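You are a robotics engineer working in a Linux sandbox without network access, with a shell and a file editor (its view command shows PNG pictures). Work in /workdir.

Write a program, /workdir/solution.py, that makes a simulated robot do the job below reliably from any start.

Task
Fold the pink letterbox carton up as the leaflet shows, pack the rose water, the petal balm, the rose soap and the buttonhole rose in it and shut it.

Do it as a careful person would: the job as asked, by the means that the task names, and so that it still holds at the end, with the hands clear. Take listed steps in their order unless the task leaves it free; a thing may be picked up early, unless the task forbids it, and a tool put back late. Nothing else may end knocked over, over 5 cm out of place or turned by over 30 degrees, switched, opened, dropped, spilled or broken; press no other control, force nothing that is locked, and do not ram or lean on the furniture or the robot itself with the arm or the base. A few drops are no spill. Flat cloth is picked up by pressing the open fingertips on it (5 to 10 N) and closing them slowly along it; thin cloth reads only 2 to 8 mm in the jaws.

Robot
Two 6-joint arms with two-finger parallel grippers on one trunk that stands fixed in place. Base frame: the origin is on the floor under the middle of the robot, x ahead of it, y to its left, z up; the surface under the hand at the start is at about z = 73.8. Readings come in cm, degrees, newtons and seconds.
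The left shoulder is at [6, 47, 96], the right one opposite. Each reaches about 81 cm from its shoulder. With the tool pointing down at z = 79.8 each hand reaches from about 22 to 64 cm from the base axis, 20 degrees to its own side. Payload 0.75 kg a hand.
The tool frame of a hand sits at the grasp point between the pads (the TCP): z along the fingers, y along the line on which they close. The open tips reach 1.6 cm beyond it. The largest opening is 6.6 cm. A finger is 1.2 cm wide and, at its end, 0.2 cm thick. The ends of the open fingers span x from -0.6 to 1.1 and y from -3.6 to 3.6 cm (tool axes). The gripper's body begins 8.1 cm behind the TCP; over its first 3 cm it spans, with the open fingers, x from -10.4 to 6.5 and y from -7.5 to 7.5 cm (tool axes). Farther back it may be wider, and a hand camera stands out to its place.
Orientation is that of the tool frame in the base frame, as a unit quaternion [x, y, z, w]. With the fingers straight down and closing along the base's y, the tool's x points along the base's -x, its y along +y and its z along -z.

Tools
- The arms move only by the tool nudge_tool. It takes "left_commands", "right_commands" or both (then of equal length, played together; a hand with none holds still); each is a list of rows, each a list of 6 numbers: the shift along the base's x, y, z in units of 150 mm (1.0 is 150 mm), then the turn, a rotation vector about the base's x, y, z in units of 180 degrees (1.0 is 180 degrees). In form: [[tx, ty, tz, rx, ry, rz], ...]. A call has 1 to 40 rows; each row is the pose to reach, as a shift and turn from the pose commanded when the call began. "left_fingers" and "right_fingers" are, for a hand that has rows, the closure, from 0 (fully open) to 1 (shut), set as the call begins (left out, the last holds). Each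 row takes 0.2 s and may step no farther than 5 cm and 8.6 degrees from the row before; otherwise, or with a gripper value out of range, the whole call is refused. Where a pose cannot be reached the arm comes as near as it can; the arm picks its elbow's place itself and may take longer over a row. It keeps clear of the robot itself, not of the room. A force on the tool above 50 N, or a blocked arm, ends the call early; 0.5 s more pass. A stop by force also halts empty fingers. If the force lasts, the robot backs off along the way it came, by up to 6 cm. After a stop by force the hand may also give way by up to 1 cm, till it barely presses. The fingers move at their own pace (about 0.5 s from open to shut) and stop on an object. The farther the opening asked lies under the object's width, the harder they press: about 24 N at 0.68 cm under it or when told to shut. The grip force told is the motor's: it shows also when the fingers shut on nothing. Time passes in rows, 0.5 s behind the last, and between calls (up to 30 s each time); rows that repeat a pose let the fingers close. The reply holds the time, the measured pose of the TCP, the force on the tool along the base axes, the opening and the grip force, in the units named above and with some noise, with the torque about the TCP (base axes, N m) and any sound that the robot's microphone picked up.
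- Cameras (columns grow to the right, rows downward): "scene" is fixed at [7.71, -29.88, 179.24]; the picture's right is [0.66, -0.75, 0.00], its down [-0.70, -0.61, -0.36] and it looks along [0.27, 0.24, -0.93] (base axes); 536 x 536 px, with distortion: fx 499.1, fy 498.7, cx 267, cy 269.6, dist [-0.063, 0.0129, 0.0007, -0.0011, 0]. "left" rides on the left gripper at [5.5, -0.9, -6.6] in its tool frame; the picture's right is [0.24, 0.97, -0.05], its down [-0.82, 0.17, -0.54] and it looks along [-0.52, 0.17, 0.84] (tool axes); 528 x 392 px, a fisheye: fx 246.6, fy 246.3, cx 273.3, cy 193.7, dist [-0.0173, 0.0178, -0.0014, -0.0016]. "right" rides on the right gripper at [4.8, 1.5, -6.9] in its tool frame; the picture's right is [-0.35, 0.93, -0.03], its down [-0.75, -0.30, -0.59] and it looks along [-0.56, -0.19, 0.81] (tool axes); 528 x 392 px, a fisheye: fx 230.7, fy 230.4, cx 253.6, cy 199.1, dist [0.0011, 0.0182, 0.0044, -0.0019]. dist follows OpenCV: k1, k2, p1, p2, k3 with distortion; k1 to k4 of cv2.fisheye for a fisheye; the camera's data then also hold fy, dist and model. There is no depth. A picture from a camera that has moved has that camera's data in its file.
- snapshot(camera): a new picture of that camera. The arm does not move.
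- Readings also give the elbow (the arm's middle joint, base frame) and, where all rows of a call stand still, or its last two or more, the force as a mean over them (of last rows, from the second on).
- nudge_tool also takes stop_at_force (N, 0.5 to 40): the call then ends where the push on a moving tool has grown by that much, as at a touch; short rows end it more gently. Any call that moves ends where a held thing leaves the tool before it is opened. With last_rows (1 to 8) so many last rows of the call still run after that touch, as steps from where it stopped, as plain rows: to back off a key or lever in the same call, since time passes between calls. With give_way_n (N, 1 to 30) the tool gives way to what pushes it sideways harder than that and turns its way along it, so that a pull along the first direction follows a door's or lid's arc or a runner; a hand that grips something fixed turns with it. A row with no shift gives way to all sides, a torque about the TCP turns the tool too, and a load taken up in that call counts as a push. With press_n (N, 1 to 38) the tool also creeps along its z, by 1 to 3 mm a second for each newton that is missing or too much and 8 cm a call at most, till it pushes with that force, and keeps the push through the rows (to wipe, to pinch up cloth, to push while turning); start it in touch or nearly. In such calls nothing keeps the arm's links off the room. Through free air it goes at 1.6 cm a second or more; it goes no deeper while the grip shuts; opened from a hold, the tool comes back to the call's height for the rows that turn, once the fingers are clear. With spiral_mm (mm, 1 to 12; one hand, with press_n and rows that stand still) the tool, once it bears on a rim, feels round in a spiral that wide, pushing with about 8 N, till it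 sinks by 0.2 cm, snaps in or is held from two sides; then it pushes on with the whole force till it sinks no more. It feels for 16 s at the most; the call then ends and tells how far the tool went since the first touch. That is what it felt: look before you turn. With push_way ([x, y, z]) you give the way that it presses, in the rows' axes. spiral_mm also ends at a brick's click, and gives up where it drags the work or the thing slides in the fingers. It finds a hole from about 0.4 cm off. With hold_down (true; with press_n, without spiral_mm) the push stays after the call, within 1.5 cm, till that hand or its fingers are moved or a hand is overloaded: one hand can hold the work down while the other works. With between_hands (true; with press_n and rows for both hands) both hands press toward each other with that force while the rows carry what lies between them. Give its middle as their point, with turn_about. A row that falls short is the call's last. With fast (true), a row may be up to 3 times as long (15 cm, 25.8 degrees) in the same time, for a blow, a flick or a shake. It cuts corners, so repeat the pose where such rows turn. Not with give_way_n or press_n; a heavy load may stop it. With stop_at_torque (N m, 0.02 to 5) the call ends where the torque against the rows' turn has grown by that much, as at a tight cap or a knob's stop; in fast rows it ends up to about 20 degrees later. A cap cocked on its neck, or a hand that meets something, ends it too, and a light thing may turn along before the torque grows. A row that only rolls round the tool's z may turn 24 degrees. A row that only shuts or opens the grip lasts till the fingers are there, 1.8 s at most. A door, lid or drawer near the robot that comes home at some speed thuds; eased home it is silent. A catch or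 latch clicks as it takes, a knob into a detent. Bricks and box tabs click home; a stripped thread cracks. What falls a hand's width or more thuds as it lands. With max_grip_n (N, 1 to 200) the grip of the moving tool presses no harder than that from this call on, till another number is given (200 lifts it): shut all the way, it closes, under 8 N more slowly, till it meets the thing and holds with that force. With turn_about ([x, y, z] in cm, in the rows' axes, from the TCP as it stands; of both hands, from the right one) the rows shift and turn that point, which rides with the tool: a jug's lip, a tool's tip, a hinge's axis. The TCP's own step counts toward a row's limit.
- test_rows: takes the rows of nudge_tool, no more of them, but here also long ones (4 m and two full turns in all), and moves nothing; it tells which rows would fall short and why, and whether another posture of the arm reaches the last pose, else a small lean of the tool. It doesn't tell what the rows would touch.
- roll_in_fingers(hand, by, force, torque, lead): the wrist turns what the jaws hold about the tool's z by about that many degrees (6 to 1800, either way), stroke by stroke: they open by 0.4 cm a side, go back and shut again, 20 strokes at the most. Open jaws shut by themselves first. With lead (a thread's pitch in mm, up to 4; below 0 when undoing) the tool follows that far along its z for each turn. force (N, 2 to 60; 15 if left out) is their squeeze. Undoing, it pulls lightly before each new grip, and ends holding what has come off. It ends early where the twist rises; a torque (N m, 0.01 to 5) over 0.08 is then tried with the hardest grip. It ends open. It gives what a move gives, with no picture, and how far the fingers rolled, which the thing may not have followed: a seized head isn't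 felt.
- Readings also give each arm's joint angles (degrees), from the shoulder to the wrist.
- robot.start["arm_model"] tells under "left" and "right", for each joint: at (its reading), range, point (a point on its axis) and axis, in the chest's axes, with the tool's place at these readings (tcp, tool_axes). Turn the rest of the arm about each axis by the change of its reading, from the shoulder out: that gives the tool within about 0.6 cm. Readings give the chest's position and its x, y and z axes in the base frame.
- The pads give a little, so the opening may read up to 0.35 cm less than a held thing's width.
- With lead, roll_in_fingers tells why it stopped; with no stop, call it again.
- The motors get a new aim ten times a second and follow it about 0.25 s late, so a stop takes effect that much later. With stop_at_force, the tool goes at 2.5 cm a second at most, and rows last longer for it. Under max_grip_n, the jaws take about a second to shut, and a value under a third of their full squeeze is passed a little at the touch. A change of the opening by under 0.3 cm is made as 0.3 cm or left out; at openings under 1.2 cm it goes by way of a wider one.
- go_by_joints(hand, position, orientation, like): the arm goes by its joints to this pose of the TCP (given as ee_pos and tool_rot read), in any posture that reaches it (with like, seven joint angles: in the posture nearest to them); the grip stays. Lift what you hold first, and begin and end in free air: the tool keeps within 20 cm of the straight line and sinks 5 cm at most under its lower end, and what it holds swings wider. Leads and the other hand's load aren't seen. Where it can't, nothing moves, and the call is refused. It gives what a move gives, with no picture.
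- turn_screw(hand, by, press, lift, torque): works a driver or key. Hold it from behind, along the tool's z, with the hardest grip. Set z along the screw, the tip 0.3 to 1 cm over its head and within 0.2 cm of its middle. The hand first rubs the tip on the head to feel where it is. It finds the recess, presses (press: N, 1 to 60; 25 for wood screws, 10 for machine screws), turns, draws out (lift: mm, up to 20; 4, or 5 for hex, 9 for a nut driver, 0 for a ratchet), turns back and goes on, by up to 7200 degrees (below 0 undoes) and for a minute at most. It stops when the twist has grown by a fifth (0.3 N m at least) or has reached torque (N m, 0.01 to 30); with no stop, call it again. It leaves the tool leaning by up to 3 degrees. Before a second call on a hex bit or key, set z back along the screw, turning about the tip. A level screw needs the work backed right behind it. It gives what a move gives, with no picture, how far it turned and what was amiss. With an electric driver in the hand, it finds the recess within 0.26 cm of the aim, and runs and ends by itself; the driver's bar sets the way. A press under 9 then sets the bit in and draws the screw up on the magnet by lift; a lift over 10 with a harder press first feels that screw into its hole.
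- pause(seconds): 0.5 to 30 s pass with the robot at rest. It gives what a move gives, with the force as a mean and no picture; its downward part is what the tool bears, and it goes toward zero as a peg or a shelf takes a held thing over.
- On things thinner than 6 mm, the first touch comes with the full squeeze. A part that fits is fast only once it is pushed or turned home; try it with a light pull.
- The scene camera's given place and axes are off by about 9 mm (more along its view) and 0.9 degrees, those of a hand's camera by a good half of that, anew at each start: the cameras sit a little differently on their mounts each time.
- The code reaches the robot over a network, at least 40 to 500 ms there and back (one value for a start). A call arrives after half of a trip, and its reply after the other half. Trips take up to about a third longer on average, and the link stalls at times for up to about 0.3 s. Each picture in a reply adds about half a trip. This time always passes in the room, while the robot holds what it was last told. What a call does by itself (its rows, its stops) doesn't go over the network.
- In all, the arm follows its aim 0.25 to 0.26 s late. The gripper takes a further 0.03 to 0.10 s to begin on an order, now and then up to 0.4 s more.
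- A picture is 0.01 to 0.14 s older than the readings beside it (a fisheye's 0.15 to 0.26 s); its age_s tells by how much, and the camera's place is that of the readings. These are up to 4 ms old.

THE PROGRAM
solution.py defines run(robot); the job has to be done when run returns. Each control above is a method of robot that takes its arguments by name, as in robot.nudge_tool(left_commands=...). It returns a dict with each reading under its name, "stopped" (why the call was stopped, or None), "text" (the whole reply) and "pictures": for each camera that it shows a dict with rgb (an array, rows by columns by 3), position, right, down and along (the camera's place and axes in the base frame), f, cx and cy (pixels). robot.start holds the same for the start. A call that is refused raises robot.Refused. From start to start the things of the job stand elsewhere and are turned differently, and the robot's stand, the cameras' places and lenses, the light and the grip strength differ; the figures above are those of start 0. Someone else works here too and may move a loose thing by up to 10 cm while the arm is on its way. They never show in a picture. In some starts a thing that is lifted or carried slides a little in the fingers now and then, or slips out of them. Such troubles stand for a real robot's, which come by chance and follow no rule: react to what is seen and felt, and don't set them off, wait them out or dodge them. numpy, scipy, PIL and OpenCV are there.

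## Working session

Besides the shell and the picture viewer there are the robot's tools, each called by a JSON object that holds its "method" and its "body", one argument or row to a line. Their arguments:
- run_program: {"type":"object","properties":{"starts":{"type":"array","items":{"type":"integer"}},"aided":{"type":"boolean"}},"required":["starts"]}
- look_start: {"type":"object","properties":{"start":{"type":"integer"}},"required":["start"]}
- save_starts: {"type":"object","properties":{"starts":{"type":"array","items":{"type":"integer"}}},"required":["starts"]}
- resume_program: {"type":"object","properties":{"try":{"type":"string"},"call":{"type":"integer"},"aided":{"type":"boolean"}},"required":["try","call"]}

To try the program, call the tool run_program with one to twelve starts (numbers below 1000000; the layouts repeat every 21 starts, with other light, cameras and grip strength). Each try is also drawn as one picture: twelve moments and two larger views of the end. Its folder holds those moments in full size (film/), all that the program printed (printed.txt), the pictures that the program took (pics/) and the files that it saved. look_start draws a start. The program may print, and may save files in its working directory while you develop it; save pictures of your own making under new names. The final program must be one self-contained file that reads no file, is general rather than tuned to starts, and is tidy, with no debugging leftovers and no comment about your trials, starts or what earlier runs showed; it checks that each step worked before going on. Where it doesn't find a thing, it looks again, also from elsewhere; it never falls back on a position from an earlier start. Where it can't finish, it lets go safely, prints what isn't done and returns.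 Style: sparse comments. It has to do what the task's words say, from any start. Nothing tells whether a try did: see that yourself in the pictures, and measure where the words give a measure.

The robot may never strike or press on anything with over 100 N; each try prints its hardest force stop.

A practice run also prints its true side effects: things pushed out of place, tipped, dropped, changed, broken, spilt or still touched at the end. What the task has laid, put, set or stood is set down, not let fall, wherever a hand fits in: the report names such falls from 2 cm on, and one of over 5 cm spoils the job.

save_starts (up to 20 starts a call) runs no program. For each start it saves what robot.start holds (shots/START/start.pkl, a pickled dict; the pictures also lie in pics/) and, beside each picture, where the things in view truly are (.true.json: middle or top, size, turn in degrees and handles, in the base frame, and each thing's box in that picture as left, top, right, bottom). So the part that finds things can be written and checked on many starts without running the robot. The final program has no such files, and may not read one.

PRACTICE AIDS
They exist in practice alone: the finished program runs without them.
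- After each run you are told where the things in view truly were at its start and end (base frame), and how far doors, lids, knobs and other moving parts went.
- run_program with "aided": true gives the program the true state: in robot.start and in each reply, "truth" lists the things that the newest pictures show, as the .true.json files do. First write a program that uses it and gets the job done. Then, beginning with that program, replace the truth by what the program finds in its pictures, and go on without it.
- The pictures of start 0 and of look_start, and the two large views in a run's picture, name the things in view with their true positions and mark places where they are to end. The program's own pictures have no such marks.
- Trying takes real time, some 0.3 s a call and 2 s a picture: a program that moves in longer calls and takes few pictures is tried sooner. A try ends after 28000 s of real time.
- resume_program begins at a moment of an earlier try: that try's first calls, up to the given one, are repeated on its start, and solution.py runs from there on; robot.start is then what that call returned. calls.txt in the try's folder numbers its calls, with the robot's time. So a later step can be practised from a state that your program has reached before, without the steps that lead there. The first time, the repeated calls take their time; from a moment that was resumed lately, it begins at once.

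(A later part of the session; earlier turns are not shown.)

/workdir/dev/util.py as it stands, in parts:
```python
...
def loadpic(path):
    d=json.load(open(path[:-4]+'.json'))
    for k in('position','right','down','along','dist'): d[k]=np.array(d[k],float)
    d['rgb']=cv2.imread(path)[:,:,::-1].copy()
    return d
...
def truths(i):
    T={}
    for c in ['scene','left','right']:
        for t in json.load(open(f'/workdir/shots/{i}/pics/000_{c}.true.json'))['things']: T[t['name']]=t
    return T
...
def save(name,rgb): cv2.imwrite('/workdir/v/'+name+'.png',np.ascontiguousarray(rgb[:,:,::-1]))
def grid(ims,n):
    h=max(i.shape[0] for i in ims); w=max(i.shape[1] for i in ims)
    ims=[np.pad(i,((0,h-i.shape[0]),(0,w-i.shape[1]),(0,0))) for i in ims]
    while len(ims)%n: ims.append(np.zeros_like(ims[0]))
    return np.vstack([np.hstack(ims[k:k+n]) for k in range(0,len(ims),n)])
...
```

```bash
cd /workdir && cat src/i_fold.py
```

```text
# ---------------------------------------------------------------- folding

def sign(s):
    return '+' if s > 0 else '-'


def facing(normal, toward):
    """Tool axes with the jaws closing along the normal."""
    z = unit(toward - normal * (toward @ normal))
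    return np.column_stack([np.cross(normal, z), normal, z])


def pry(job, hand, edge, way, force, arc, attempt):
    """Catch an edge that lies on the table with one pad and lift it along an arc of (rise, advance, tilt)."""
    def pad(advance, rise=0.0, tilt=10, push=(0, 0, 0)):
        return job.tip(edge + advance * w + rise * UP, way * tilt, -2.97 * way, push)

    w, gap, force = way * Y, 0.6 + 0.3 * attempt, force * (1 + attempt / 3)
    across = np.cross(UP, unit((edge - job.carton.local(shoulder(hand.name))) * [1, 1, 0]))
    across *= 2 * np.sign(across @ w)
    hand.travel(pad(-gap, 2), jaws=5.94)
    hand.move(pad(-gap), pad(-gap, push=-4 * UP), pad(-gap, push=3 * w - 4 * UP), pad(0, push=3 * w - 4 * UP),
              pad(0, push=max(4, force) * w - 3 * UP + across), step=0.4, braced=True)
    hand.move(*[pad(0, push=force * w - UP + across)] * 2, *[pad(d, h, tilt, force * w + across) for h, d, tilt in arc],
              step=arc[-1][0] / 17, rest=8, jaws=0, grip=force + 1.5)
    return pad


def hold_blank(job):
    job.rear.hold_down((0, 6, 0), frame(lean(-Y, 35), Y))


def hold_tray(job):
    job.fore.hold_down((0, 0, 0), job.axes(lean(vec(-0.4 * job.near, 1, 0), 22)))


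def raise_side(job, s):
    """Break a side's crease by its ear, then fold it far enough over that it springs back to upright."""
    hand, wall, ear = job.fore, 'side' + sign(s), 'front ear' + sign(s)

    def by_ear(a, force=0):
        shape = FLAT.folded({wall: a, ear: 72})
        p = shape.on(ear, 13.8 * s, -11.4)
        R = facing(-job.near * shape.poses[ear][1][:, 2], rot(Y, -0.7 * s * a) @ lean(Y, 18))
        return tip_at(p, R, 0, force * unit(np.cross(-s * Y, p - 10.15 * s * X)))

    def behind(a, r=4.5, inward=0, down=0, yaw=0):
        p = FLAT.folded({wall: a}).on(wall, (10.15 + r) * s, -6.2, -HALF) + 0.6 * sin(yaw) * s * X
        R = facing(-job.near * s * rot(UP, s * yaw) @ X, lean(Y, 18 - yaw / 8))
        return tip_at(p, R, -2.64 * job.near, (-inward * s, 0, -down))

    def start(attempt):
        hold_blank(job)
        if job.angle(ear) < 20:
            pad = pry(job, hand, vec(13.2 * s, -13.8, 0), 1, 2, ((1.04, 0.09, 10), (1.85, 0.29, 16), (2.63, 0.61, 23), (3.18, 0.91, 28)), attempt)
            hand.move(pad(-1, 3, 28), jaws=5.94, braced=True)
        else:
            hand.travel(job.tip((13.2 * s, -14.8, 3), 28, -2.97), jaws=5.94)
        hand.move(*[job.tip((13.2 * s, y, 1.1), 28, -2.97) for y in (-14.8, -12.8)], by_ear(0))
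        hand.pinch(grip=14)
        hand.move(*[by_ear(a, 5) for a in (3, 10, 20, 30)], *[by_ear(a, 4) for a in (40, 50, 65)], step=0.6, rest=8, braced=True)
        hand.move(by_ear(45), braced=True)
        hand.let_go(1.7, hand.here(back=4), hand.here(back=4, up=4))

    def overfold(attempt):
        hold_blank(job)
        now = job.angle(wall)
        hand.travel(behind(now - 14, 5.8), height=10, step=1.5, jaws=5.3)
        hand.move(*[behind(a, r, 3) for a, r in ((15, 4.5), (35, 4.3), (50, 4), (70, 3.5)) if a > now - 25], behind(86, 3, 3), braced=True)
        if job.angle(ear) > 0:
            hand.move(*[behind(88, 3, 3, yaw=yaw) for yaw in (30, 55, 76)], rest=3, braced=True)
            hand.move(*[behind(88, 3, 3, yaw=yaw) for yaw in (55, 30)], braced=True)
        hand.move(behind(90, 4.5, 3), behind(110, 4.5, 4, 2), behind(125, 4.5, 5, 6), behind(144, 4.5, 5, 14 + 6 * attempt),
                  step=0.6, rest=25, braced=True)
        hand.move(*[behind(a) for a in (120, 100, 80, 60)], braced=True)
        hand.move(hand.here(up=7), step=2)

    job.insist('lift a side', start, {wall: 28, ear: 40}, lambda: job.angle(wall) > 15)
    job.insist('stand a side up', overfold, {wall: 86, ear: -5, 'back ear' + sign(s): -15}, lambda: job.angle(wall) > 80)


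def fold_ear(job, end, s):
    """Sweep an ear in, far enough that it springs back to square."""
    wall, ear = 'side' + sign(s), f'{end} ear' + sign(s)
    hand, k, hold = (job.fore, -1, lambda: hold_blank(job)) if end == 'front' else (job.rear, 1, lambda: press_front_wall(job))

    def behind(a):
        yaw = np.clip(0.75 * a, -10, 100)
        R = frame(lean(-k * Y, 8 + max(a, 0) / 11), vec(-s * sin(yaw), k * cos(yaw), 0))
        return tip_at(FLAT.folded({wall: 88, ear: a}).on(ear, 11.2 * s, 12.1 * k, -0.25), R, 1.5 * k * s)

    def sweep(attempt):
        hold()
        start = min(job.angle(ear) - 20, 55)
        hand.travel(behind(start), jaws=3)
        hand.move(*[behind(a) for a in (0, 25, 50, 70, 90, 110, 130, 153 + 7 * k + 5 * attempt) if a > start], rest=20)
        hand.move(*[behind(a) for a in (120, 95, 72)], step=1.5)
        hand.move(hand.here(up=9), step=2)

    job.insist(f'fold a {end} ear in', sweep, {ear: 86}, lambda: job.angle(ear) > 80 + 4 * k)


def fold_front(job):
    """Raise the front wall and roll its top and inner wall in over the ears until the tabs sit in their slots."""
    hand = job.fore

    def curled(a, t):
        return FLAT.folded({'front': a, 'top': t / 2, 'inner': t / 2})

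    def by_end(a, t):
        shape = curled(a, t)
        return tip_at(shape.on('inner', 0, -18), job.axes(shape.poses['inner'][1][:, 1]))

    def over(a, t, tilt=20, jaws=5.6, along=3.9, down=0):
        return job.tip(curled(a, t).on('inner', 0, -14.2 - along, -0.2), tilt, jaws / 2, -down * UP)

    def start(attempt):
        hold_blank(job)
        if job.angle('front', 'top', 'inner') < 15:
            pad = pry(job, hand, vec(0, -19.3, 0), 1, 6, ((1, 0.05, 10), (2, 0.3, 10), (2.9, 0.7, 10), (3.5, 1.2, 10), (3.9, 2, 14)), attempt)
            hand.move(pad(-1, 3, 30), jaws=5.94, braced=True)
        else:
            hand.travel(job.tip((0, -20.3, 3), 30, -2.97), jaws=5.94)
        hand.move(*[job.tip((0, y, 0.75), 35, -2.97) for y in (-20.3, -18.5)], by_end(5, 50), step=0.7)
        hand.pinch(grip=20)
        hand.move(by_end(30, 40), by_end(50, 40), by_end(70, 35), by_end(85, 25), step=0.6, rest=5)
        hand.move(by_end(55, 25))
        hand.let_go(2.6, hand.here(back=4.5))

    def roll(attempt):
        hold_blank(job)
        hand.travel(over(35, 15), height=12, jaws=5.6)
        hand.move(over(60, 30), over(80, 50), over(85, 70), over(87, 90, down=3), over(88, 120, 12, down=5), step=0.8)
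        hand.move(over(88, 140, 6, 4.2, 4.3, 7), step=0.5, jaws=4.2)
        hand.move(over(89, 155, 2, 3, 4.5, 7), step=0.5, jaws=3)
        hand.move(job.tip((0, -7.8, 0.9)), step=0.5, rest=5, jaws=0)
        hand.holds = 'wall'
        hand.move(hand.here(push=-20 * UP), rest=5, grip=10)
        hand.move(hand.here(push=-20 * UP), rest=5, grip=200)
        hand.release()

    job.insist('lift the front wall', start, {'front': 38, 'top': 24, 'inner': 6}, lambda: job.angle('front') > 22)
    job.insist('lock the front wall', roll, {'front': 89.5, 'top': 80, 'inner': 99},
               lambda: job.angle('front') > 84 and job.angle('top', 'inner') > 170)


def press_front_wall(job):
    job.fore.hold_front_wall()
    job.fore.move(job.fore.here(push=-12 * UP))


def by_flap(job, back, lid, flap, along=2.7, x=0.0, lift=0.0):
    """Waypoint with the jaws on the flap; the lid's angle counts from the table."""
    shape = FLAT.folded({'back': back, 'lid': lid - back, 'flap': flap})
    return tip_at(shape.on('flap', x * job.near, 28.7 + along), job.axes(-shape.poses['flap'][1][:, 1]), 0, lift * UP)


def take_flap(job, x=0.0):
    now = job.angle('back'), job.angle('back', 'lid'), job.angle('flap')
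    job.rear.travel(by_flap(job, *now, 8, x), by_flap(job, *now, x=x), height=12, step=2, jaws=5.5)
    job.rear.pinch()


def raise_back(job):
    """Pull the back wall up by the lid, which breaks the creases of both."""
    hand, x = job.rear, -4 * job.near

    def pull(attempt):
        hold_tray(job)
        if job.angle('back', 'lid', 'flap') > 40:
            take_flap(job, 6)
        else:
            if job.angle('back', 'lid') < 4:
                arc = [(h, h * h / 38, max(10, 3.5 * h - 21)) for h in (1, 2, 4, 6, 8, 10, 12, 14)]
                pad = pry(job, hand, vec(x, 33.2, 0), -1, 3, arc, attempt)
                hand.move(*[hand.here()] * 3, pad(-5.3, 16.2, 28), pad(-1, 1, 35), jaws=5.94, braced=True)
            else:
                hand.travel(job.tip((x, 34.2, 1), -35, 2.97), height=14, jaws=5.94)
            hand.move(job.tip((x, 31.7, 1), -40, 2.97), by_flap(job, 0, 20, 25, x=-4), by_flap(job, 0, 35, 10, x=-4), by_flap(job, 0, 50, 0, x=6))
            hand.pinch()
        hand.move(by_flap(job, 0, 70, 0, x=6), by_flap(job, 0, 88, 0, x=6))
        hand.move(*[by_flap(job, a, 88, 0, x=6, lift=6 * cos(a)) for a in (10, 30, 50)], by_flap(job, 70, 100, -12, x=6, lift=5),
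                  by_flap(job, 86, 108, -22, x=6, lift=8), step=0.6, rest=10)
        hand.move(by_flap(job, 60, 90, 0, x=6), by_flap(job, 48, 70, 0, x=6), by_flap(job, 45, 60, 0, x=6), step=1.5)
        hand.let_go(OPEN, hand.here(back=5))

    job.insist('raise the back wall', pull, {'back': 37, 'lid': 23, 'flap': 0}, lambda: job.angle('back') > 20)


def bend_wing(job, s):
    """Pinch a wing of the raised lid and roll it in."""
    hand, wing = job.rear, 'wing' + sign(s)

    def on_wing(a, r=3.1, back=0):
        t, R = FLAT.folded(job.carton.angles).poses['lid']
        out, tilt = vec(s * cos(a), 0, sin(a)), 6 + a / 10
        return tip_at(t + R @ (vec(9.7 * s, 25.1 + back, 0) + r * out), R @ frame(-cos(tilt) * Y - sin(tilt) * out, s * job.near * out))

    def roll(attempt):
        hold_tray(job)
        now = job.angle(wing)
        hand.travel(on_wing(now, 3.6, 8), on_wing(now, 3.6, 5), on_wing(now), height=22, step=2, jaws=OPEN)
        hand.pinch()
        hand.move(*[on_wing(a) for a in range(25, 126, 25) if a > now], rest=10)
        hand.move(on_wing(100), on_wing(75))
        hand.move(on_wing(75), on_wing(70, 3.6, 8), step=2.5, jaws=2)

    job.insist('bend a wing in', roll, {wing: 68, 'back': 37, 'lid': 23}, lambda: job.angle(wing) > 50)


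def bend_flap(job):
    """Fold the flap in while laying the lid back. The flap stays springy, for that is what keeps the lid shut."""
    hand = job.rear

    def fold(attempt):
        hold_tray(job)
        take_flap(job)
        lowering = [by_flap(job, *shape) for shape in ((18, 38, 18), (3, 15, 45)) if shape[1] < job.angle('back', 'lid')]
        hand.move(*lowering, by_flap(job, 0, 3, 75), by_flap(job, 0, 1, 100), by_flap(job, 0, 1, 122 + 4 * attempt), rest=15)
        hand.move(by_flap(job, 0, 1, 100), by_flap(job, 0, 2, 75))
        hand.let_go(3, by_flap(job, 0, 2, 75, 11))

    job.insist('bend the flap in', fold, {'back': 1, 'lid': 8, 'flap': 66},
               lambda: job.angle('flap') > 56 and job.angle('back', 'lid') < 28)


def crease_wing(job, s):
    """Press a wing over on to the lying lid, so that it springs back to square."""
    hand, wing = job.rear, 'wing' + sign(s)

    def outside(out, height, down=0.0, above=0.0):
        R = frame(lean(s * X, np.degrees(np.arcsin((height - 0.6) / 6))), Y)
        return tip_at(vec((9.7 + out) * s, 22.5, HALF + height + above), R, 3 * np.sign(s * R[0, 1]), -down * UP)

    def behind(a, down=0.0):
        return outside(3.2 * cos(a), 3.2 * sin(a) + 0.2, down)

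    def press(attempt):
        hold_tray(job)
        hand.travel(outside(3.3, 3, above=7), outside(3.3, 3), step=1.5, jaws=6)
        hand.move(*[behind(a) for a in (70, 90, 110, 130, 150)], behind(170, 3 + 6 * attempt), step=0.7, rest=20)
        hand.move(behind(140), behind(110), behind(85), outside(1, 3, above=9), step=1.5)

    job.insist('crease a wing', press, {wing: 93, 'lid': 5}, lambda: job.angle(wing) > 85)
```

```bash
cd /workdir && cat dev/devtail.py dev/exp.py dev/feas.py dev/lib.py dev/util.py; grep -n "^def " dev/steps.py
```

```text
import pickle, os, time, glob
np.set_printoptions(precision=2, suppress=True, linewidth=170)
DEV = {'n': 0, 'T': {}}
_call = Rig.call
def _note(r):
    for t in r.get('truth', []) or []:
        DEV['T'][t['name'].replace('pink letterbox carton', '').strip() or 'carton'] = dict(t, n=DEV['n'])
def _devcall(self, name, **kw):
    r = _call(self, name, **kw)
    DEV['n'] += 1; _note(r)
    if 'left_ee_pos' in r: DEV['last'] = {k: v for k, v in r.items() if k not in ('truth', 'pictures')}
    if 'left_ee_pos' in r: pickle.dump((DEV['n'], name, DEV['last'], {h: (a.sent, a.aim, a.pose) for h, a in self.arms.items()}, {k: v for k, v in DEV['T'].items() if v['n'] == DEV['n']}), open('log.pkl', 'ab'))
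    extra = {k: r[k] for k in r if not k.endswith(('ee_pos','tool_rot','ft_force','moment','opening','finger_force','joint angles','elbow',"tool's z of",'chest position','chest axes')) and 'mean' not in k and k not in ('stopped', 'text', 'time_s', 'truth', 'pictures', 'taken', 'stops so far')}
    extra.update({k: r[k] for k in r if 'short' in k})
    if extra: print('  !!', DEV['n'], extra)
    if r['stopped'] and 'limit' in r['stopped'] and not DEV.get('lenient'): print('STOP', tr()); raise SystemExit
    return r
Rig.call = _devcall
TN = {'front wall': 'front', 'wall top': 'top', 'inner wall': 'inner', 'back wall': 'back', 'lid': 'lid', 'lid flap': 'flap'}
for _w, _s in (('right', '+'), ('left', '-')):
    TN.update({_w + ' side': 'side' + _s, _w + ' front ear': 'front ear' + _s, _w + ' back ear': 'back ear' + _s, _w + ' lid wing': 'wing' + _s})
def true_angles():
    T = DEV['T']; ang = {TN[k]: t['now'] for k, t in T.items() if k in TN}
    n = max(t['n'] for k, t in T.items() if k in TN); fresh = {TN[k]: t for k, t in T.items() if k in TN and t['n'] == n}
    if not ('back' in fresh and 'lid' in fresh):
        ct = T['carton']; c = Carton(vec(*ct['centre']) - HALF * UP, ct['yaw'])
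        pts = [(y, c.local(vec(*fresh[k]['pivot']))[1:]) for k, y in (('lid', 0), ('flap', 15.25), ('wing+', 7.6), ('wing-', 7.6)) if k in fresh]
        def miss(x):
            r = [(x[i] - ang[k]) * (1 if k in fresh else 0.004) for i, k in enumerate(('back', 'lid'))]
            for y, p in pts: r += [8.15 + 5.3 * cos(x[0]) + y * cos(x.sum()) - p[0], HALF + 5.3 * sin(x[0]) + y * sin(x.sum()) - p[1]]
            return r
        ang['back'], ang['lid'] = least_squares(miss, [ang['back'], ang['lid'] + 5]).x
        T['back wall']['now'], T['lid']['now'] = ang['back'], ang['lid']
    return ang
def tr(*names):
    T = DEV['T']
    if 'carton' not in T: return ''
    true_angles(); c = T['carton']; old = DEV.setdefault('shown', {}); out = []
    for k, t in sorted(T.items()):
        if k in TN and (abs(t['now'] - old.get(k, 0)) > 1.5 or TN[k] in names or names == ('all',)):
            old[k] = t['now']; out.append(f"{TN[k].replace('front ear', 'fe').replace('back ear', 'be')}={t['now']:.0f}")
    return f"[{DEV['n']}] c{c['centre'][0]},{c['centre'][1]} y{c['yaw']:.0f} " + (f"tilt{c['tilt']} " if c['tilt'] else '') + ' '.join(out)
def checkpoint(name, *state):
    rig = state[0]; robot, rig.robot = rig.robot, None
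    def pack(o):
        if isinstance(o, dict): return {k: pack(v) for k, v in o.items()}
        if isinstance(o, (list, tuple)): return type(o)(pack(v) for v in o)
        if type(o).__name__ in globals() and hasattr(o, '__dict__'): return {'__cls': type(o).__name__, **pack(o.__dict__)}
        return o
    pickle.dump(pack((DEV, state)), open(f'ck_{name}.pkl', 'wb')); rig.robot = robot
    DEV.pop('cal', None)
    print('CHECKPOINT', name, 'call', DEV['n'])
def unpack(o):
    if isinstance(o, dict):
        d = {k: unpack(v) for k, v in o.items() if k != '__cls'}
        if '__cls' not in o: return d
        c = globals()[o['__cls']]; x = c.__new__(c); x.__dict__.update(d); return x
    if isinstance(o, (list, tuple)): return type(o)(unpack(v) for v in o)
    return o
def restore(robot, run, name):
    d, state = unpack(pickle.load(open(glob.glob(f'/workdir/runs/{run:03d}_*/ck_{name}.pkl')[0], 'rb')))
    DEV.update(d); state[0].robot = robot
    for a in state[0].arms.values(): a.__dict__.setdefault('sag', vec(0, 1.45, 0.4, 0, 0, 0))
    if robot is not None: DEV.pop('cal', None); _note(robot.start)
    return state
def st(rig, c, h, *names):
    a = rig.arms[h]
    print(f"{h[0]} tip{c.local(a.tip()).round(1)} e{((a.pose[0] - a.aim[0]) @ c.R).round(1)} F{(vec(*DEV['last'][h + '_ft_force']) @ c.R).round(0)} o{a.opening}", tr(*names))
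def true_carton(c0=None):
    """Truth, moved into the calibrated frame."""
    T = DEV['T']; t = T['carton']
    def pose():
        yaw = t['yaw']; ang = true_angles(); m = Carton((*t['centre'][:2], 0), yaw, ang)
        A, B = [m.origin[:2]], [t['centre'][:2]]
        piv = {'front': (0, -8.15), 'back': (0, 8.15), 'side+': (10.15, 0), 'side-': (-10.15, 0), 'lid': (0, 13.45), 'flap': (0, 28.7), 'top': (0, -13.5), 'inner': (0, -14.2)}
        for k, v in T.items():
            if TN.get(k) in piv and v['n'] == t['n'] and (TN[k] in ('front', 'back', 'side+', 'side-') or abs(v['pivot'][2] - t['centre'][2]) < 0.5):
                A.append(m.on(TN[k], *piv[TN[k]])[:2]); B.append(v['pivot'][:2])
        A, B = np.array(A), np.array(B); a, b = A - A.mean(0), B - B.mean(0)
        d = np.clip(np.degrees((a[:, 0] * b[:, 1] - a[:, 1] * b[:, 0]).sum() / ((a * a).sum() + 30)), -.5, .5)
        return np.r_[B.mean(0) + rot(UP, d)[:2, :2] @ a[0], 0], yaw + d
    o, yaw = pose()
    if 'ref' not in DEV: DEV['ref'] = (c0.origin - o, wrap(c0.yaw - yaw))
    return Carton(o + DEV['ref'][0], yaw + DEV['ref'][1], true_angles())
_send = Rig.send
def _devsend(self, wanted, **kw):
    for h, poses in wanted.items():
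        q = np.array([joints(h, *p) for p in poses]); far = max(stretch(h, *p) for p in poses)
        jump = abs(np.diff(q, axis=0)).max() if len(q) > 1 else 0
        if far > 59.4 or q[:, 4].min() < 12 or q[:, 4].max() > 124 or abs(q[:, 5]).max() > 172 or jump > 40 or q[:, 1].max() > 69.5:
            print(f'  LIMIT {DEV["n"] + 1} {h} reach {far:.1f} lo {q.min(0).round()} hi {q.max(0).round()}')
    why = _send(self, wanted, **kw)
    if why: print('  WHY', DEV['n'], why[:110])
    if why and 'left the' not in why and not DEV.get('lenient'): raise SystemExit
    return why
Rig.send = _devsend
class Dummy:
    """Stands in for the robot in dry runs."""
    start = {}
    def __getattr__(self, name):
        return lambda **kw: {'stopped': None}
_picture = Rig.picture
Rig.picture = lambda self, camera: self.scene if isinstance(self.robot, Dummy) else _picture(self, camera)
def run(robot):
    rig,c=restore(robot,72,'ajar')
    shut3(rig,'left','right')
import sys; sys.path.insert(0,'/workdir/dev')
from lib import *
import lib
def rehearse(phase,pose):
    rig,c=restore(Dummy(),30,'cal')
    for a in rig.arms.values(): a.offsets*=0; a.shift*=0; a.load=15; a.opening=.2
    rig.heard=''
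    job=Job(rig,Carton((*pose[:2],74.2),pose[2])); rec=[]
    def cmd(self,pose,force):
        self.aim,self.force=pose,force
        f=sys._getframe(); names=[]
        while f: names.append((f.f_code.co_name,f.f_lineno,f.f_code.co_filename)); f=f.f_back
        tag=[f'{n}:{l}' for n,l,fn in names if 'i_fold' in fn or 'k_shut' in fn]
        rec.append((self.hand,*job.carton.to_local(*pose),job.carton.R.T@force,tag[0] if tag else '')); return pose
    Arm.command=cmd; Rig.send=lambda *a,**k:None
    Hand.pinch=lambda *a,**k:None
    def look(self,expected=None,moved=0): self.carton=self.carton.folded(expected or {})
    Job.look=look
    if phase==1:
        for s in (-1,1): raise_side(job,s)
        for s in (1,-1): fold_ear(job,'front',s)
        fold_front(job)
    else:
        job.carton=job.carton.folded({'back ear+':-15,'back ear-':-15})
        for s in (1,-1): fold_ear(job,'back',s)
        raise_back(job)
        for s in (1,-1): bend_wing(job,s)
        bend_flap(job)
        for s in (-1,1): crease_wing(job,s)
        shut_lid(job)
    return [r for r in rec if np.linalg.norm(job.carton.at(*r[1])-parked(r[0])[0])>1]
def judge(rec,pose,z=74.2):
    c=Carton((*pose[:2],z),pose[2])
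    P=np.array([r[1] for r in rec])@c.R.T+c.origin; R=c.R@np.array([r[2] for r in rec]); F=np.array([r[3] for r in rec])@c.R.T
    S=np.array([shoulder(r[0]) for r in rec])
    far=np.linalg.norm(P-19.97*R[:,:,2]-S,axis=1)
    body=P[:,None]+np.einsum('nij,kj->nki',R,gripper_points(6)[-5:]); plat=np.minimum(20.5-body[...,0],87-body[...,2]).max(1)
    idx=np.arange(0,len(rec),3); q=np.array([joints(rec[i][0],P[i],R[i]) for i in idx])
    return dict(far=(far.max(),rec[far.argmax()][4]),plat=(plat.max(),rec[plat.argmax()][4]),q5=(q[:,4].min(),rec[idx[q[:,4].argmin()]][4]),q5h=(q[:,4].max(),rec[idx[q[:,4].argmax()]][4]),q6=(abs(q[:,5]).max(),rec[idx[abs(q[:,5]).argmax()]][4]),q2=(q[:,1].max(),rec[idx[q[:,1].argmax()]][4]))
if __name__=='__main__':
  for phase,p0,yaws,ys in ((1,(42.5,.4,182),(150,160,170,180,190,200),(-4,0,4,8,12,16)),(2,(42,1.5,168),(150,160,170,180,190),(-8,-4,0,4,8))):
    rec=rehearse(phase,p0); print(phase,len(rec),{k:(round(v[0],1),v[1]) for k,v in judge(rec,p0).items()})
    for yaw in yaws:
        for x in (39,42,45):
            row=[]
            for y in ys:
                j=judge(rec,(x,y,yaw)); row.append(f"{j['far'][0]:.1f}"+'P'*int(j['plat'][0]>0)+'w'*int(j['q5'][0]<13)+'W'*int(j['q5h'][0]>122)+'r'*int(j['q6'][0]>170)+'s'*int(j['q2'][0]>69))
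            print(yaw,x,' '.join(f'{r:8}' for r in row))
import glob as _g
for _f in sorted(_g.glob('/workdir/src/*.py')): exec(compile(open(_f).read(),_f,'exec'))
from util import loadpic,truths,start,save,grid,lastrun,pickle,json,glob,os
def overlay(view,carton,scale=1,col=(0,255,0)):
    im=cv2.resize(view.rgb.astype(np.uint8),None,fx=scale,fy=scale,interpolation=cv2.INTER_CUBIC)
    for p in (view.project(carton.edges()[0])+0.5)*scale-0.5:
        if abs(p).max()<5000: cv2.circle(im,(int(round(p[0])),int(round(p[1]))),0 if scale==1 else 1,col,-1)
    return im
exec(open('/workdir/dev/devtail.py').read())

def log(run):
    f=open(glob.glob(f'/workdir/runs/{run:03d}_*/log.pkl')[0] if isinstance(run,int) else f'/workdir/runs/{run}/log.pkl','rb'); out=[]
    while True:
        try: out.append(pickle.load(f))
        except EOFError: return out
import numpy as np, cv2, json, pickle, glob, os
from scipy.spatial.transform import Rotation as Rot
np.set_printoptions(precision=2, suppress=True, linewidth=170)
def loadpic(path):
    d=json.load(open(path[:-4]+'.json'))
    for k in('position','right','down','along','dist'): d[k]=np.array(d[k],float)
    d['rgb']=cv2.imread(path)[:,:,::-1].copy()
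    return d
def proj(pic,P):
    R=np.array([pic['right'],pic['down'],pic['along']])
    c=(P-pic['position'])@R.T
    d=pic['dist']
    if pic['model']=='fisheye':
        r=np.hypot(c[...,0],c[...,1])+1e-9; t=np.arctan2(r,c[...,2]); t2=t*t
        s=t*(1+t2*(d[0]+t2*(d[1]+t2*(d[2]+t2*d[3]))))/r
        x,y=c[...,0]*s,c[...,1]*s
    else:
        a,b=c[...,0]/c[...,2],c[...,1]/c[...,2]; r2=a*a+b*b
        k=1+r2*(d[0]+r2*(d[1]+r2*d[4]))
        x=a*k+2*d[2]*a*b+d[3]*(r2+2*a*a); y=b*k+d[2]*(r2+2*b*b)+2*d[3]*a*b
    return np.stack([pic['f']*x+pic['cx'],pic['fy']*y+pic['cy']],-1)
def truths(i):
    T={}
    for c in ['scene','left','right']:
        for t in json.load(open(f'/workdir/shots/{i}/pics/000_{c}.true.json'))['things']: T[t['name']]=t
    return T
def start(i): return pickle.load(open(f'/workdir/shots/{i}/start.pkl','rb'))
def save(name,rgb): cv2.imwrite('/workdir/v/'+name+'.png',np.ascontiguousarray(rgb[:,:,::-1]))
def grid(ims,n):
    h=max(i.shape[0] for i in ims); w=max(i.shape[1] for i in ims)
    ims=[np.pad(i,((0,h-i.shape[0]),(0,w-i.shape[1]),(0,0))) for i in ims]
    while len(ims)%n: ims.append(np.zeros_like(ims[0]))
    return np.vstack([np.hstack(ims[k:k+n]) for k in range(0,len(ims),n)])
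def lastrun(k=-1): return sorted(glob.glob('/workdir/runs/*'),key=lambda s:int(os.path.basename(s).split('_')[0]))[k]
2:def show(rig,hand,tag):
5:def hold(rig,hand,p,R,f=20):
11:def work(rig,hand,path,**kw):
14:def jaws(normal,toward):
17:def pry(rig,hand,e,w,xdir,P=2,arc=((1.04,.09,10),(1.85,.29,16),(2.63,.61,23),(3.18,.91,28))):
26:def side(rig,hand,s):
53:def gap(cm): return 1-cm/6.6
54:def ear_in(rig,hand,which,s):
65:def front(rig,hand):
80:def roll(rig,hand):
90:def lidstate():
93:def lift_lid(rig,hand):
110:def look(rig,*cams):
116:def drag(rig,hand,goal):
126:def wing(rig,hand,s,near=1):
136:def flatten(rig,hand,name,near=1,enter=True):
147:def flap(rig,hand,near=1):
158:def shut(rig,fore,hand,near=1):
184:def shut2(rig,fore,hand,near=1):
194:def shut3(rig,fore,hand,near=1):
211:def true_gift(name,table):
215:def pack(rig):
231:def park(rig,*hands):
```

```bash
cd /workdir && sed -n 108,126p dev/steps.py; sed -n 208,240p dev/steps.py; python3 -c "
import json
d=json.load(open('shots/14/pics/000_scene.true.json'))
print(d.keys())
for t in d['things']: print(t)
"
```

```text
    work(rig,hand,[A.aim[:2]]*2+[(p-5*R[:,2],R)],step=1,fingers={hand:0}); S('off')

def look(rig,*cams):
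    for cam in cams:
        v=rig.picture(cam)
        v=rig.arms[cam].true_view(v) if cam in HANDS else v
        if cam=='scene': v.p,v.R=rig.scene.p,rig.scene.R
    return true_carton()
def drag(rig,hand,goal):
    c=true_carton(); A=rig.arms[hand]; p,R=A.aim
    rig.move({hand:(p,R,3*UP)})
    p=p+1.5*UP
    rig.move({hand:[A.aim]*2+[(p+UP,R),(p,R)]},fingers={hand:gap(2.5)},max_grip_n=200,step=1)
    c=true_carton(); p,R,_=tip_at(c.at(0,-7.8,2.4),frame(-UP,c.way(1,0)))
    rig.move({hand:[(p,R)]*3},fingers={hand:1})
    p=goal.at(*c.local(p)); R=goal.R@c.R.T@R
    rig.move({hand:[(p+.15*UP,R),(p,R,-12*UP)]},step=.4); show(rig,hand,'dragged')

def wing(rig,hand,s,near=1):
    rig.move({hand:[B(70,30),tip_at(c.at(0,18,16),RR(30))]},step=1); S('off')
    rig.move({fore:[T(-5.8,5.8,-45),T(-6,8,-45),T(-10,14,-45)]},step=.8); show(rig,fore,'off')
    rig.call('pause',seconds=10); rig.picture('scene'); S('end'); print(tr('all'))
def true_gift(name,table):
    t=DEV['T'][name]; p=vec(*t['centre'])+DEV['ref'][0]; p[2]=table
    a=t['yaw']-90*(name==ROSE)
    return p,a+180*(name==ROSE and cos(a)<0)
def pack(rig):
    c=look(rig,'scene')
    slots=min(arrangements(),key=lambda A:sum(plan_grip(n,*true_gift(n,c.origin[2]),c,A[n])[0] for n in GIFTS))
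    for name in (WATER,SOAP,BALM,ROSE):
        c=true_carton(); p,a=true_gift(name,c.origin[2]); q=c.at(*slots[name][:2],.45)
        _,hand,take,lay=plan_grip(name,p,a,c,slots[name]); A=rig.arms[hand]; S=lambda tag:show(rig,hand,tag)
        rig.move({hand:A.route(gripping(name,p+6*UP,take),p[2]+14)},fingers={hand:gap(3.5 if name==ROSE else 6.6)},step=4,max_grip_n=200); rig.settle(hand)
        rig.picture(hand)
        rig.move({hand:gripping(name,p,take)},step=1.2)
        rig.move({hand:[A.aim]*8},fingers={hand:1},max_grip_n=GIFTS[name][3]); S('grip'); w=A.opening
        rig.move({hand:A.route(gripping(name,q+7*UP,lay),p[2]+12)},step=2.5); S('over'); rig.settle(hand)
        rig.picture(hand)
        rig.move({hand:gripping(name,q,lay)},step=1); S('down')
        rig.move({hand:[A.aim]*3+[gripping(name,q+11*UP,lay)]},fingers={hand:gap(w+1)},step=1.5,max_grip_n=200)
        rig.picture(hand); t=DEV['T'][name]; print(name,slots[name],true_carton().local(vec(*t['centre'])+DEV['ref'][0]*[1,1,0]),round(t['yaw']-c.yaw),t['tilt'])
        park(rig,hand)
def park(rig,*hands):
    for hand in hands:
        A=rig.arms[hand]
        rig.move({hand:[A.aim]+A.route(parked(hand),92)},step=4)
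dict_keys(['time_s', 'things'])
{'name': 'pink letterbox carton', 'centre': [42.5, 0.4, 74.3], 'size': [20.3, 16.3, 0.3], 'yaw': -178.0, 'tilt': 0, 'foot_top_z': [74.2, 74.5], 'box': [208, 240, 288, 331]}
{'name': 'rose water', 'centre': [43.6, 39.8, 75.5], 'size': [7.7, 3.4, 2.7], 'yaw': 146.0, 'tilt': 0, 'foot_top_z': [74.2, 76.9], 'box': [79, 290, 104, 323]}
{'name': 'pink letterbox carton inside', 'top': [42.5, 0.3, 74.5], 'size': [17.6, 12.6], 'yaw': -178.0}
{'name': 'petal balm', 'centre': [62.7, 25.8, 75.4], 'size': [5.1, 5.1, 2.4], 'yaw': -16.0, 'tilt': 0, 'foot_top_z': [74.2, 76.6], 'box': [126, 214, 148, 236]}
{'name': 'rose soap', 'centre': [39.6, -45.1, 75.3], 'size': [6.0, 3.9, 2.1], 'yaw': 66.0, 'tilt': 0, 'foot_top_z': [74.2, 76.3], 'box': [414, 253, 440, 273]}
{'name': 'buttonhole rose', 'centre': [39.2, -37.1, 76.2], 'size': [4.0, 11.8, 4.5], 'yaw': 78.0, 'tilt': 105, 'foot_top_z': [73.4, 78.9], 'box': [386, 246, 408, 278]}
{'name': 'pink letterbox carton right front ear', 'centre': [29.3, 10.7, 74.3], 'handles': [[29.6, 13.0, 74.3]], 'moves': 'turns', 'axis': [1.0, 0.04, 0.0], 'pivot': [29.3, 7.8, 74.3], 'now': -0.0, 'shut_open': [90.0, 0.0], 'box': [200, 332, 228, 355]}
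{'name': 'pink letterbox carton front wall', 'centre': [42.1, 11.2, 74.3], 'moves': 'turns', 'axis': [1.0, 0.04, 0.0], 'pivot': [42.2, 8.6, 74.3], 'now': -0.0, 'shut_open': [90.0, 0.0], 'box': [193, 252, 223, 336]}
{'name': 'pink letterbox carton wall top', 'centre': [42.0, 14.2, 74.3], 'moves': 'turns', 'axis': [1.0, 0.04, 0.0], 'pivot': [42.0, 13.9, 74.3], 'now': -0.0, 'shut_open': [90.0, 0.0]}
{'name': 'pink letterbox carton right side', 'centre': [29.7, 0.0, 74.3], 'moves': 'turns', 'axis': [-0.04, 1.0, 0.0], 'pivot': [32.3, 0.1, 74.3], 'now': 0.0, 'shut_open': [90.0, 0.0], 'box': [224, 317, 291, 352]}
{'name': 'pink letterbox carton inner wall', 'centre': [41.9, 17.2, 74.3], 'handles': [[41.8, 19.0, 74.3]], 'moves': 'turns', 'axis': [1.0, 0.04, 0.0], 'pivot': [42.0, 14.6, 74.3], 'now': -0.0, 'shut_open': [90.0, 0.0], 'box': [166, 262, 199, 338]}
{'name': 'pink letterbox carton right back ear', 'centre': [30.1, -10.8, 74.3], 'handles': [[30.6, -13.0, 74.3]], 'moves': 'turns', 'axis': [-1.0, -0.04, 0.0], 'pivot': [29.9, -7.8, 74.3], 'now': 0.0, 'shut_open': [90.0, 0.0], 'box': [287, 313, 314, 337]}
{'name': 'pink letterbox carton right lid wing', 'centre': [31.5, -21.4, 74.3], 'handles': [[29.9, -22.7, 74.3]], 'moves': 'turns', 'axis': [-0.04, 1.0, 0.0], 'pivot': [33.5, -21.0, 74.3], 'now': 0.0, 'shut_open': [90.0, 0.0], 'box': [319, 308, 364, 324]}
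{'name': 'pink letterbox carton back wall', 'centre': [42.9, -10.4, 74.3], 'moves': 'turns', 'axis': [-1.0, -0.04, 0.0], 'pivot': [42.8, -7.7, 74.3], 'now': -0.0, 'shut_open': [90.0, 0.0], 'box': [270, 236, 304, 317]}
{'name': 'pink letterbox carton lid', 'centre': [43.2, -20.7, 74.3], 'moves': 'turns', 'axis': [-1.0, -0.04, 0.0], 'pivot': [42.9, -13.0, 74.3], 'now': 0.0, 'shut_open': [90.0, 0.0], 'box': [291, 231, 357, 298]}
{'name': 'pink letterbox carton left front ear', 'centre': [54.9, 11.6, 74.3], 'handles': [[53.7, 13.9, 74.3]], 'moves': 'turns', 'axis': [1.0, 0.04, 0.0], 'pivot': [55.1, 8.7, 74.3], 'now': -0.0, 'shut_open': [90.0, 0.0], 'box': [195, 234, 209, 254]}
```

```bash
cd /workdir && python3 -c "
import sys; sys.path.insert(0,'dev')
from lib import *
ims=[]
for i in range(21):
    im=loadpic(f'shots/{i}/pics/000_scene.png')['rgb']; im=cv2.resize(im,(380,380),interpolation=cv2.INTER_AREA); cv2.putText(im,str(i),(5,25),0,0.9,(255,255,0),2); ims.append(im)
    T=truths(i); c=T['pink letterbox carton']; print(i,c['centre'],c['yaw'],' | '.join(f\"{k[:10]} {np.round(T[k]['centre'][:2])}\" for k in T if 'carton' not in k))
save('all21',grid(ims,5))
"
```

```text
0 [32.7, -0.8, 73.9] 143.0 rose water [ 26. -57.] | petal balm [58. 20.] | rose soap [45. 26.] | buttonhole [ 46. -42.]
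1 [42.7, 27.4, 74.7] 154.0 rose water [32. 53.] | petal balm [ 36. -21.] | rose soap [40. 62.] | buttonhole [ 60. -16.]
2 [42.8, 0.6, 74.7] 142.0 rose water [32. 32.] | petal balm [45. 27.] | rose soap [ 27. -43.] | buttonhole [ 43. -36.]
3 [36.4, -15.2, 73.6] 149.0 rose water [44. 21.] | petal balm [33. 21.] | rose soap [ 24. -54.] | buttonhole [ 48. -56.]
4 [46.2, 5.0, 75.1] 179.0 rose water [35. 43.] | petal balm [42. 28.] | rose soap [ 39. -45.] | buttonhole [ 51. -31.]
5 [46.7, 16.4, 75.1] -176.0 rose water [44. 46.] | petal balm [ 42. -27.] | rose soap [34. 42.] | buttonhole [ 68. -11.]
6 [43.1, -16.2, 75.0] -5.0 rose water [68. 18.] | petal balm [ 27. -36.] | rose soap [34. 18.] | buttonhole [ 41. -51.]
7 [40.9, -14.8, 74.7] -11.0 rose water [56. 28.] | petal balm [34. 30.] | rose soap [ 32. -52.] | buttonhole [ 55. -52.]
8 [44.7, -16.4, 75.0] 42.0 rose water [ 30. -38.] | petal balm [71. 19.] | rose soap [54. 38.] | buttonhole [ 42. -49.]
9 [42.8, -3.1, 74.4] 163.0 rose water [54. 34.] | petal balm [ 46. -41.] | rose soap [30. 31.] | buttonhole [ 58. -36.]
10 [43.3, -1.1, 74.7] 153.0 rose water [41. 27.] | petal balm [ 29. -39.] | rose soap [63. 21.] | buttonhole [ 51. -41.]
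11 [48.3, 3.3, 73.9] 172.0 rose water [ 35. -35.] | petal balm [74. 35.] | rose soap [45. 37.] | buttonhole [ 56. -36.]
12 [41.9, 7.8, 74.6] 175.0 rose water [ 33. -42.] | petal balm [44. 40.] | rose soap [33. 40.] | buttonhole [ 54. -24.]
13 [41.9, 3.8, 74.9] -169.0 rose water [ 43. -36.] | petal balm [59. 28.] | rose soap [26. 28.] | buttonhole [ 58. -31.]
14 [42.5, 0.4, 74.3] -178.0 rose water [44. 40.] | petal balm [63. 26.] | rose soap [ 40. -45.] | buttonhole [ 39. -37.]
15 [41.9, -0.3, 73.9] -159.0 rose water [38. 30.] | petal balm [35. 40.] | rose soap [ 62. -33.] | buttonhole [ 48. -45.]
16 [42.0, 2.1, 73.4] 180.0 rose water [ 38. -45.] | petal balm [34. 27.] | rose soap [65. 32.] | buttonhole [ 55. -30.]
17 [41.4, -0.9, 75.0] 161.0 rose water [66. 28.] | petal balm [45. 23.] | rose soap [ 30. -49.] | buttonhole [ 55. -31.]
18 [43.1, 5.2, 73.4] 168.0 rose water [54. 25.] | petal balm [47. 34.] | rose soap [ 41. -41.] | buttonhole [ 54. -44.]
19 [43.4, 4.3, 75.0] -179.0 rose water [39. 34.] | petal balm [51. 27.] | rose soap [ 37. -31.] | buttonhole [ 49. -33.]
20 [47.3, 12.8, 74.9] 165.0 rose water [ 49. -46.] | petal balm [41. 44.] | rose soap [34. 30.] | buttonhole [ 57. -36.]
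```

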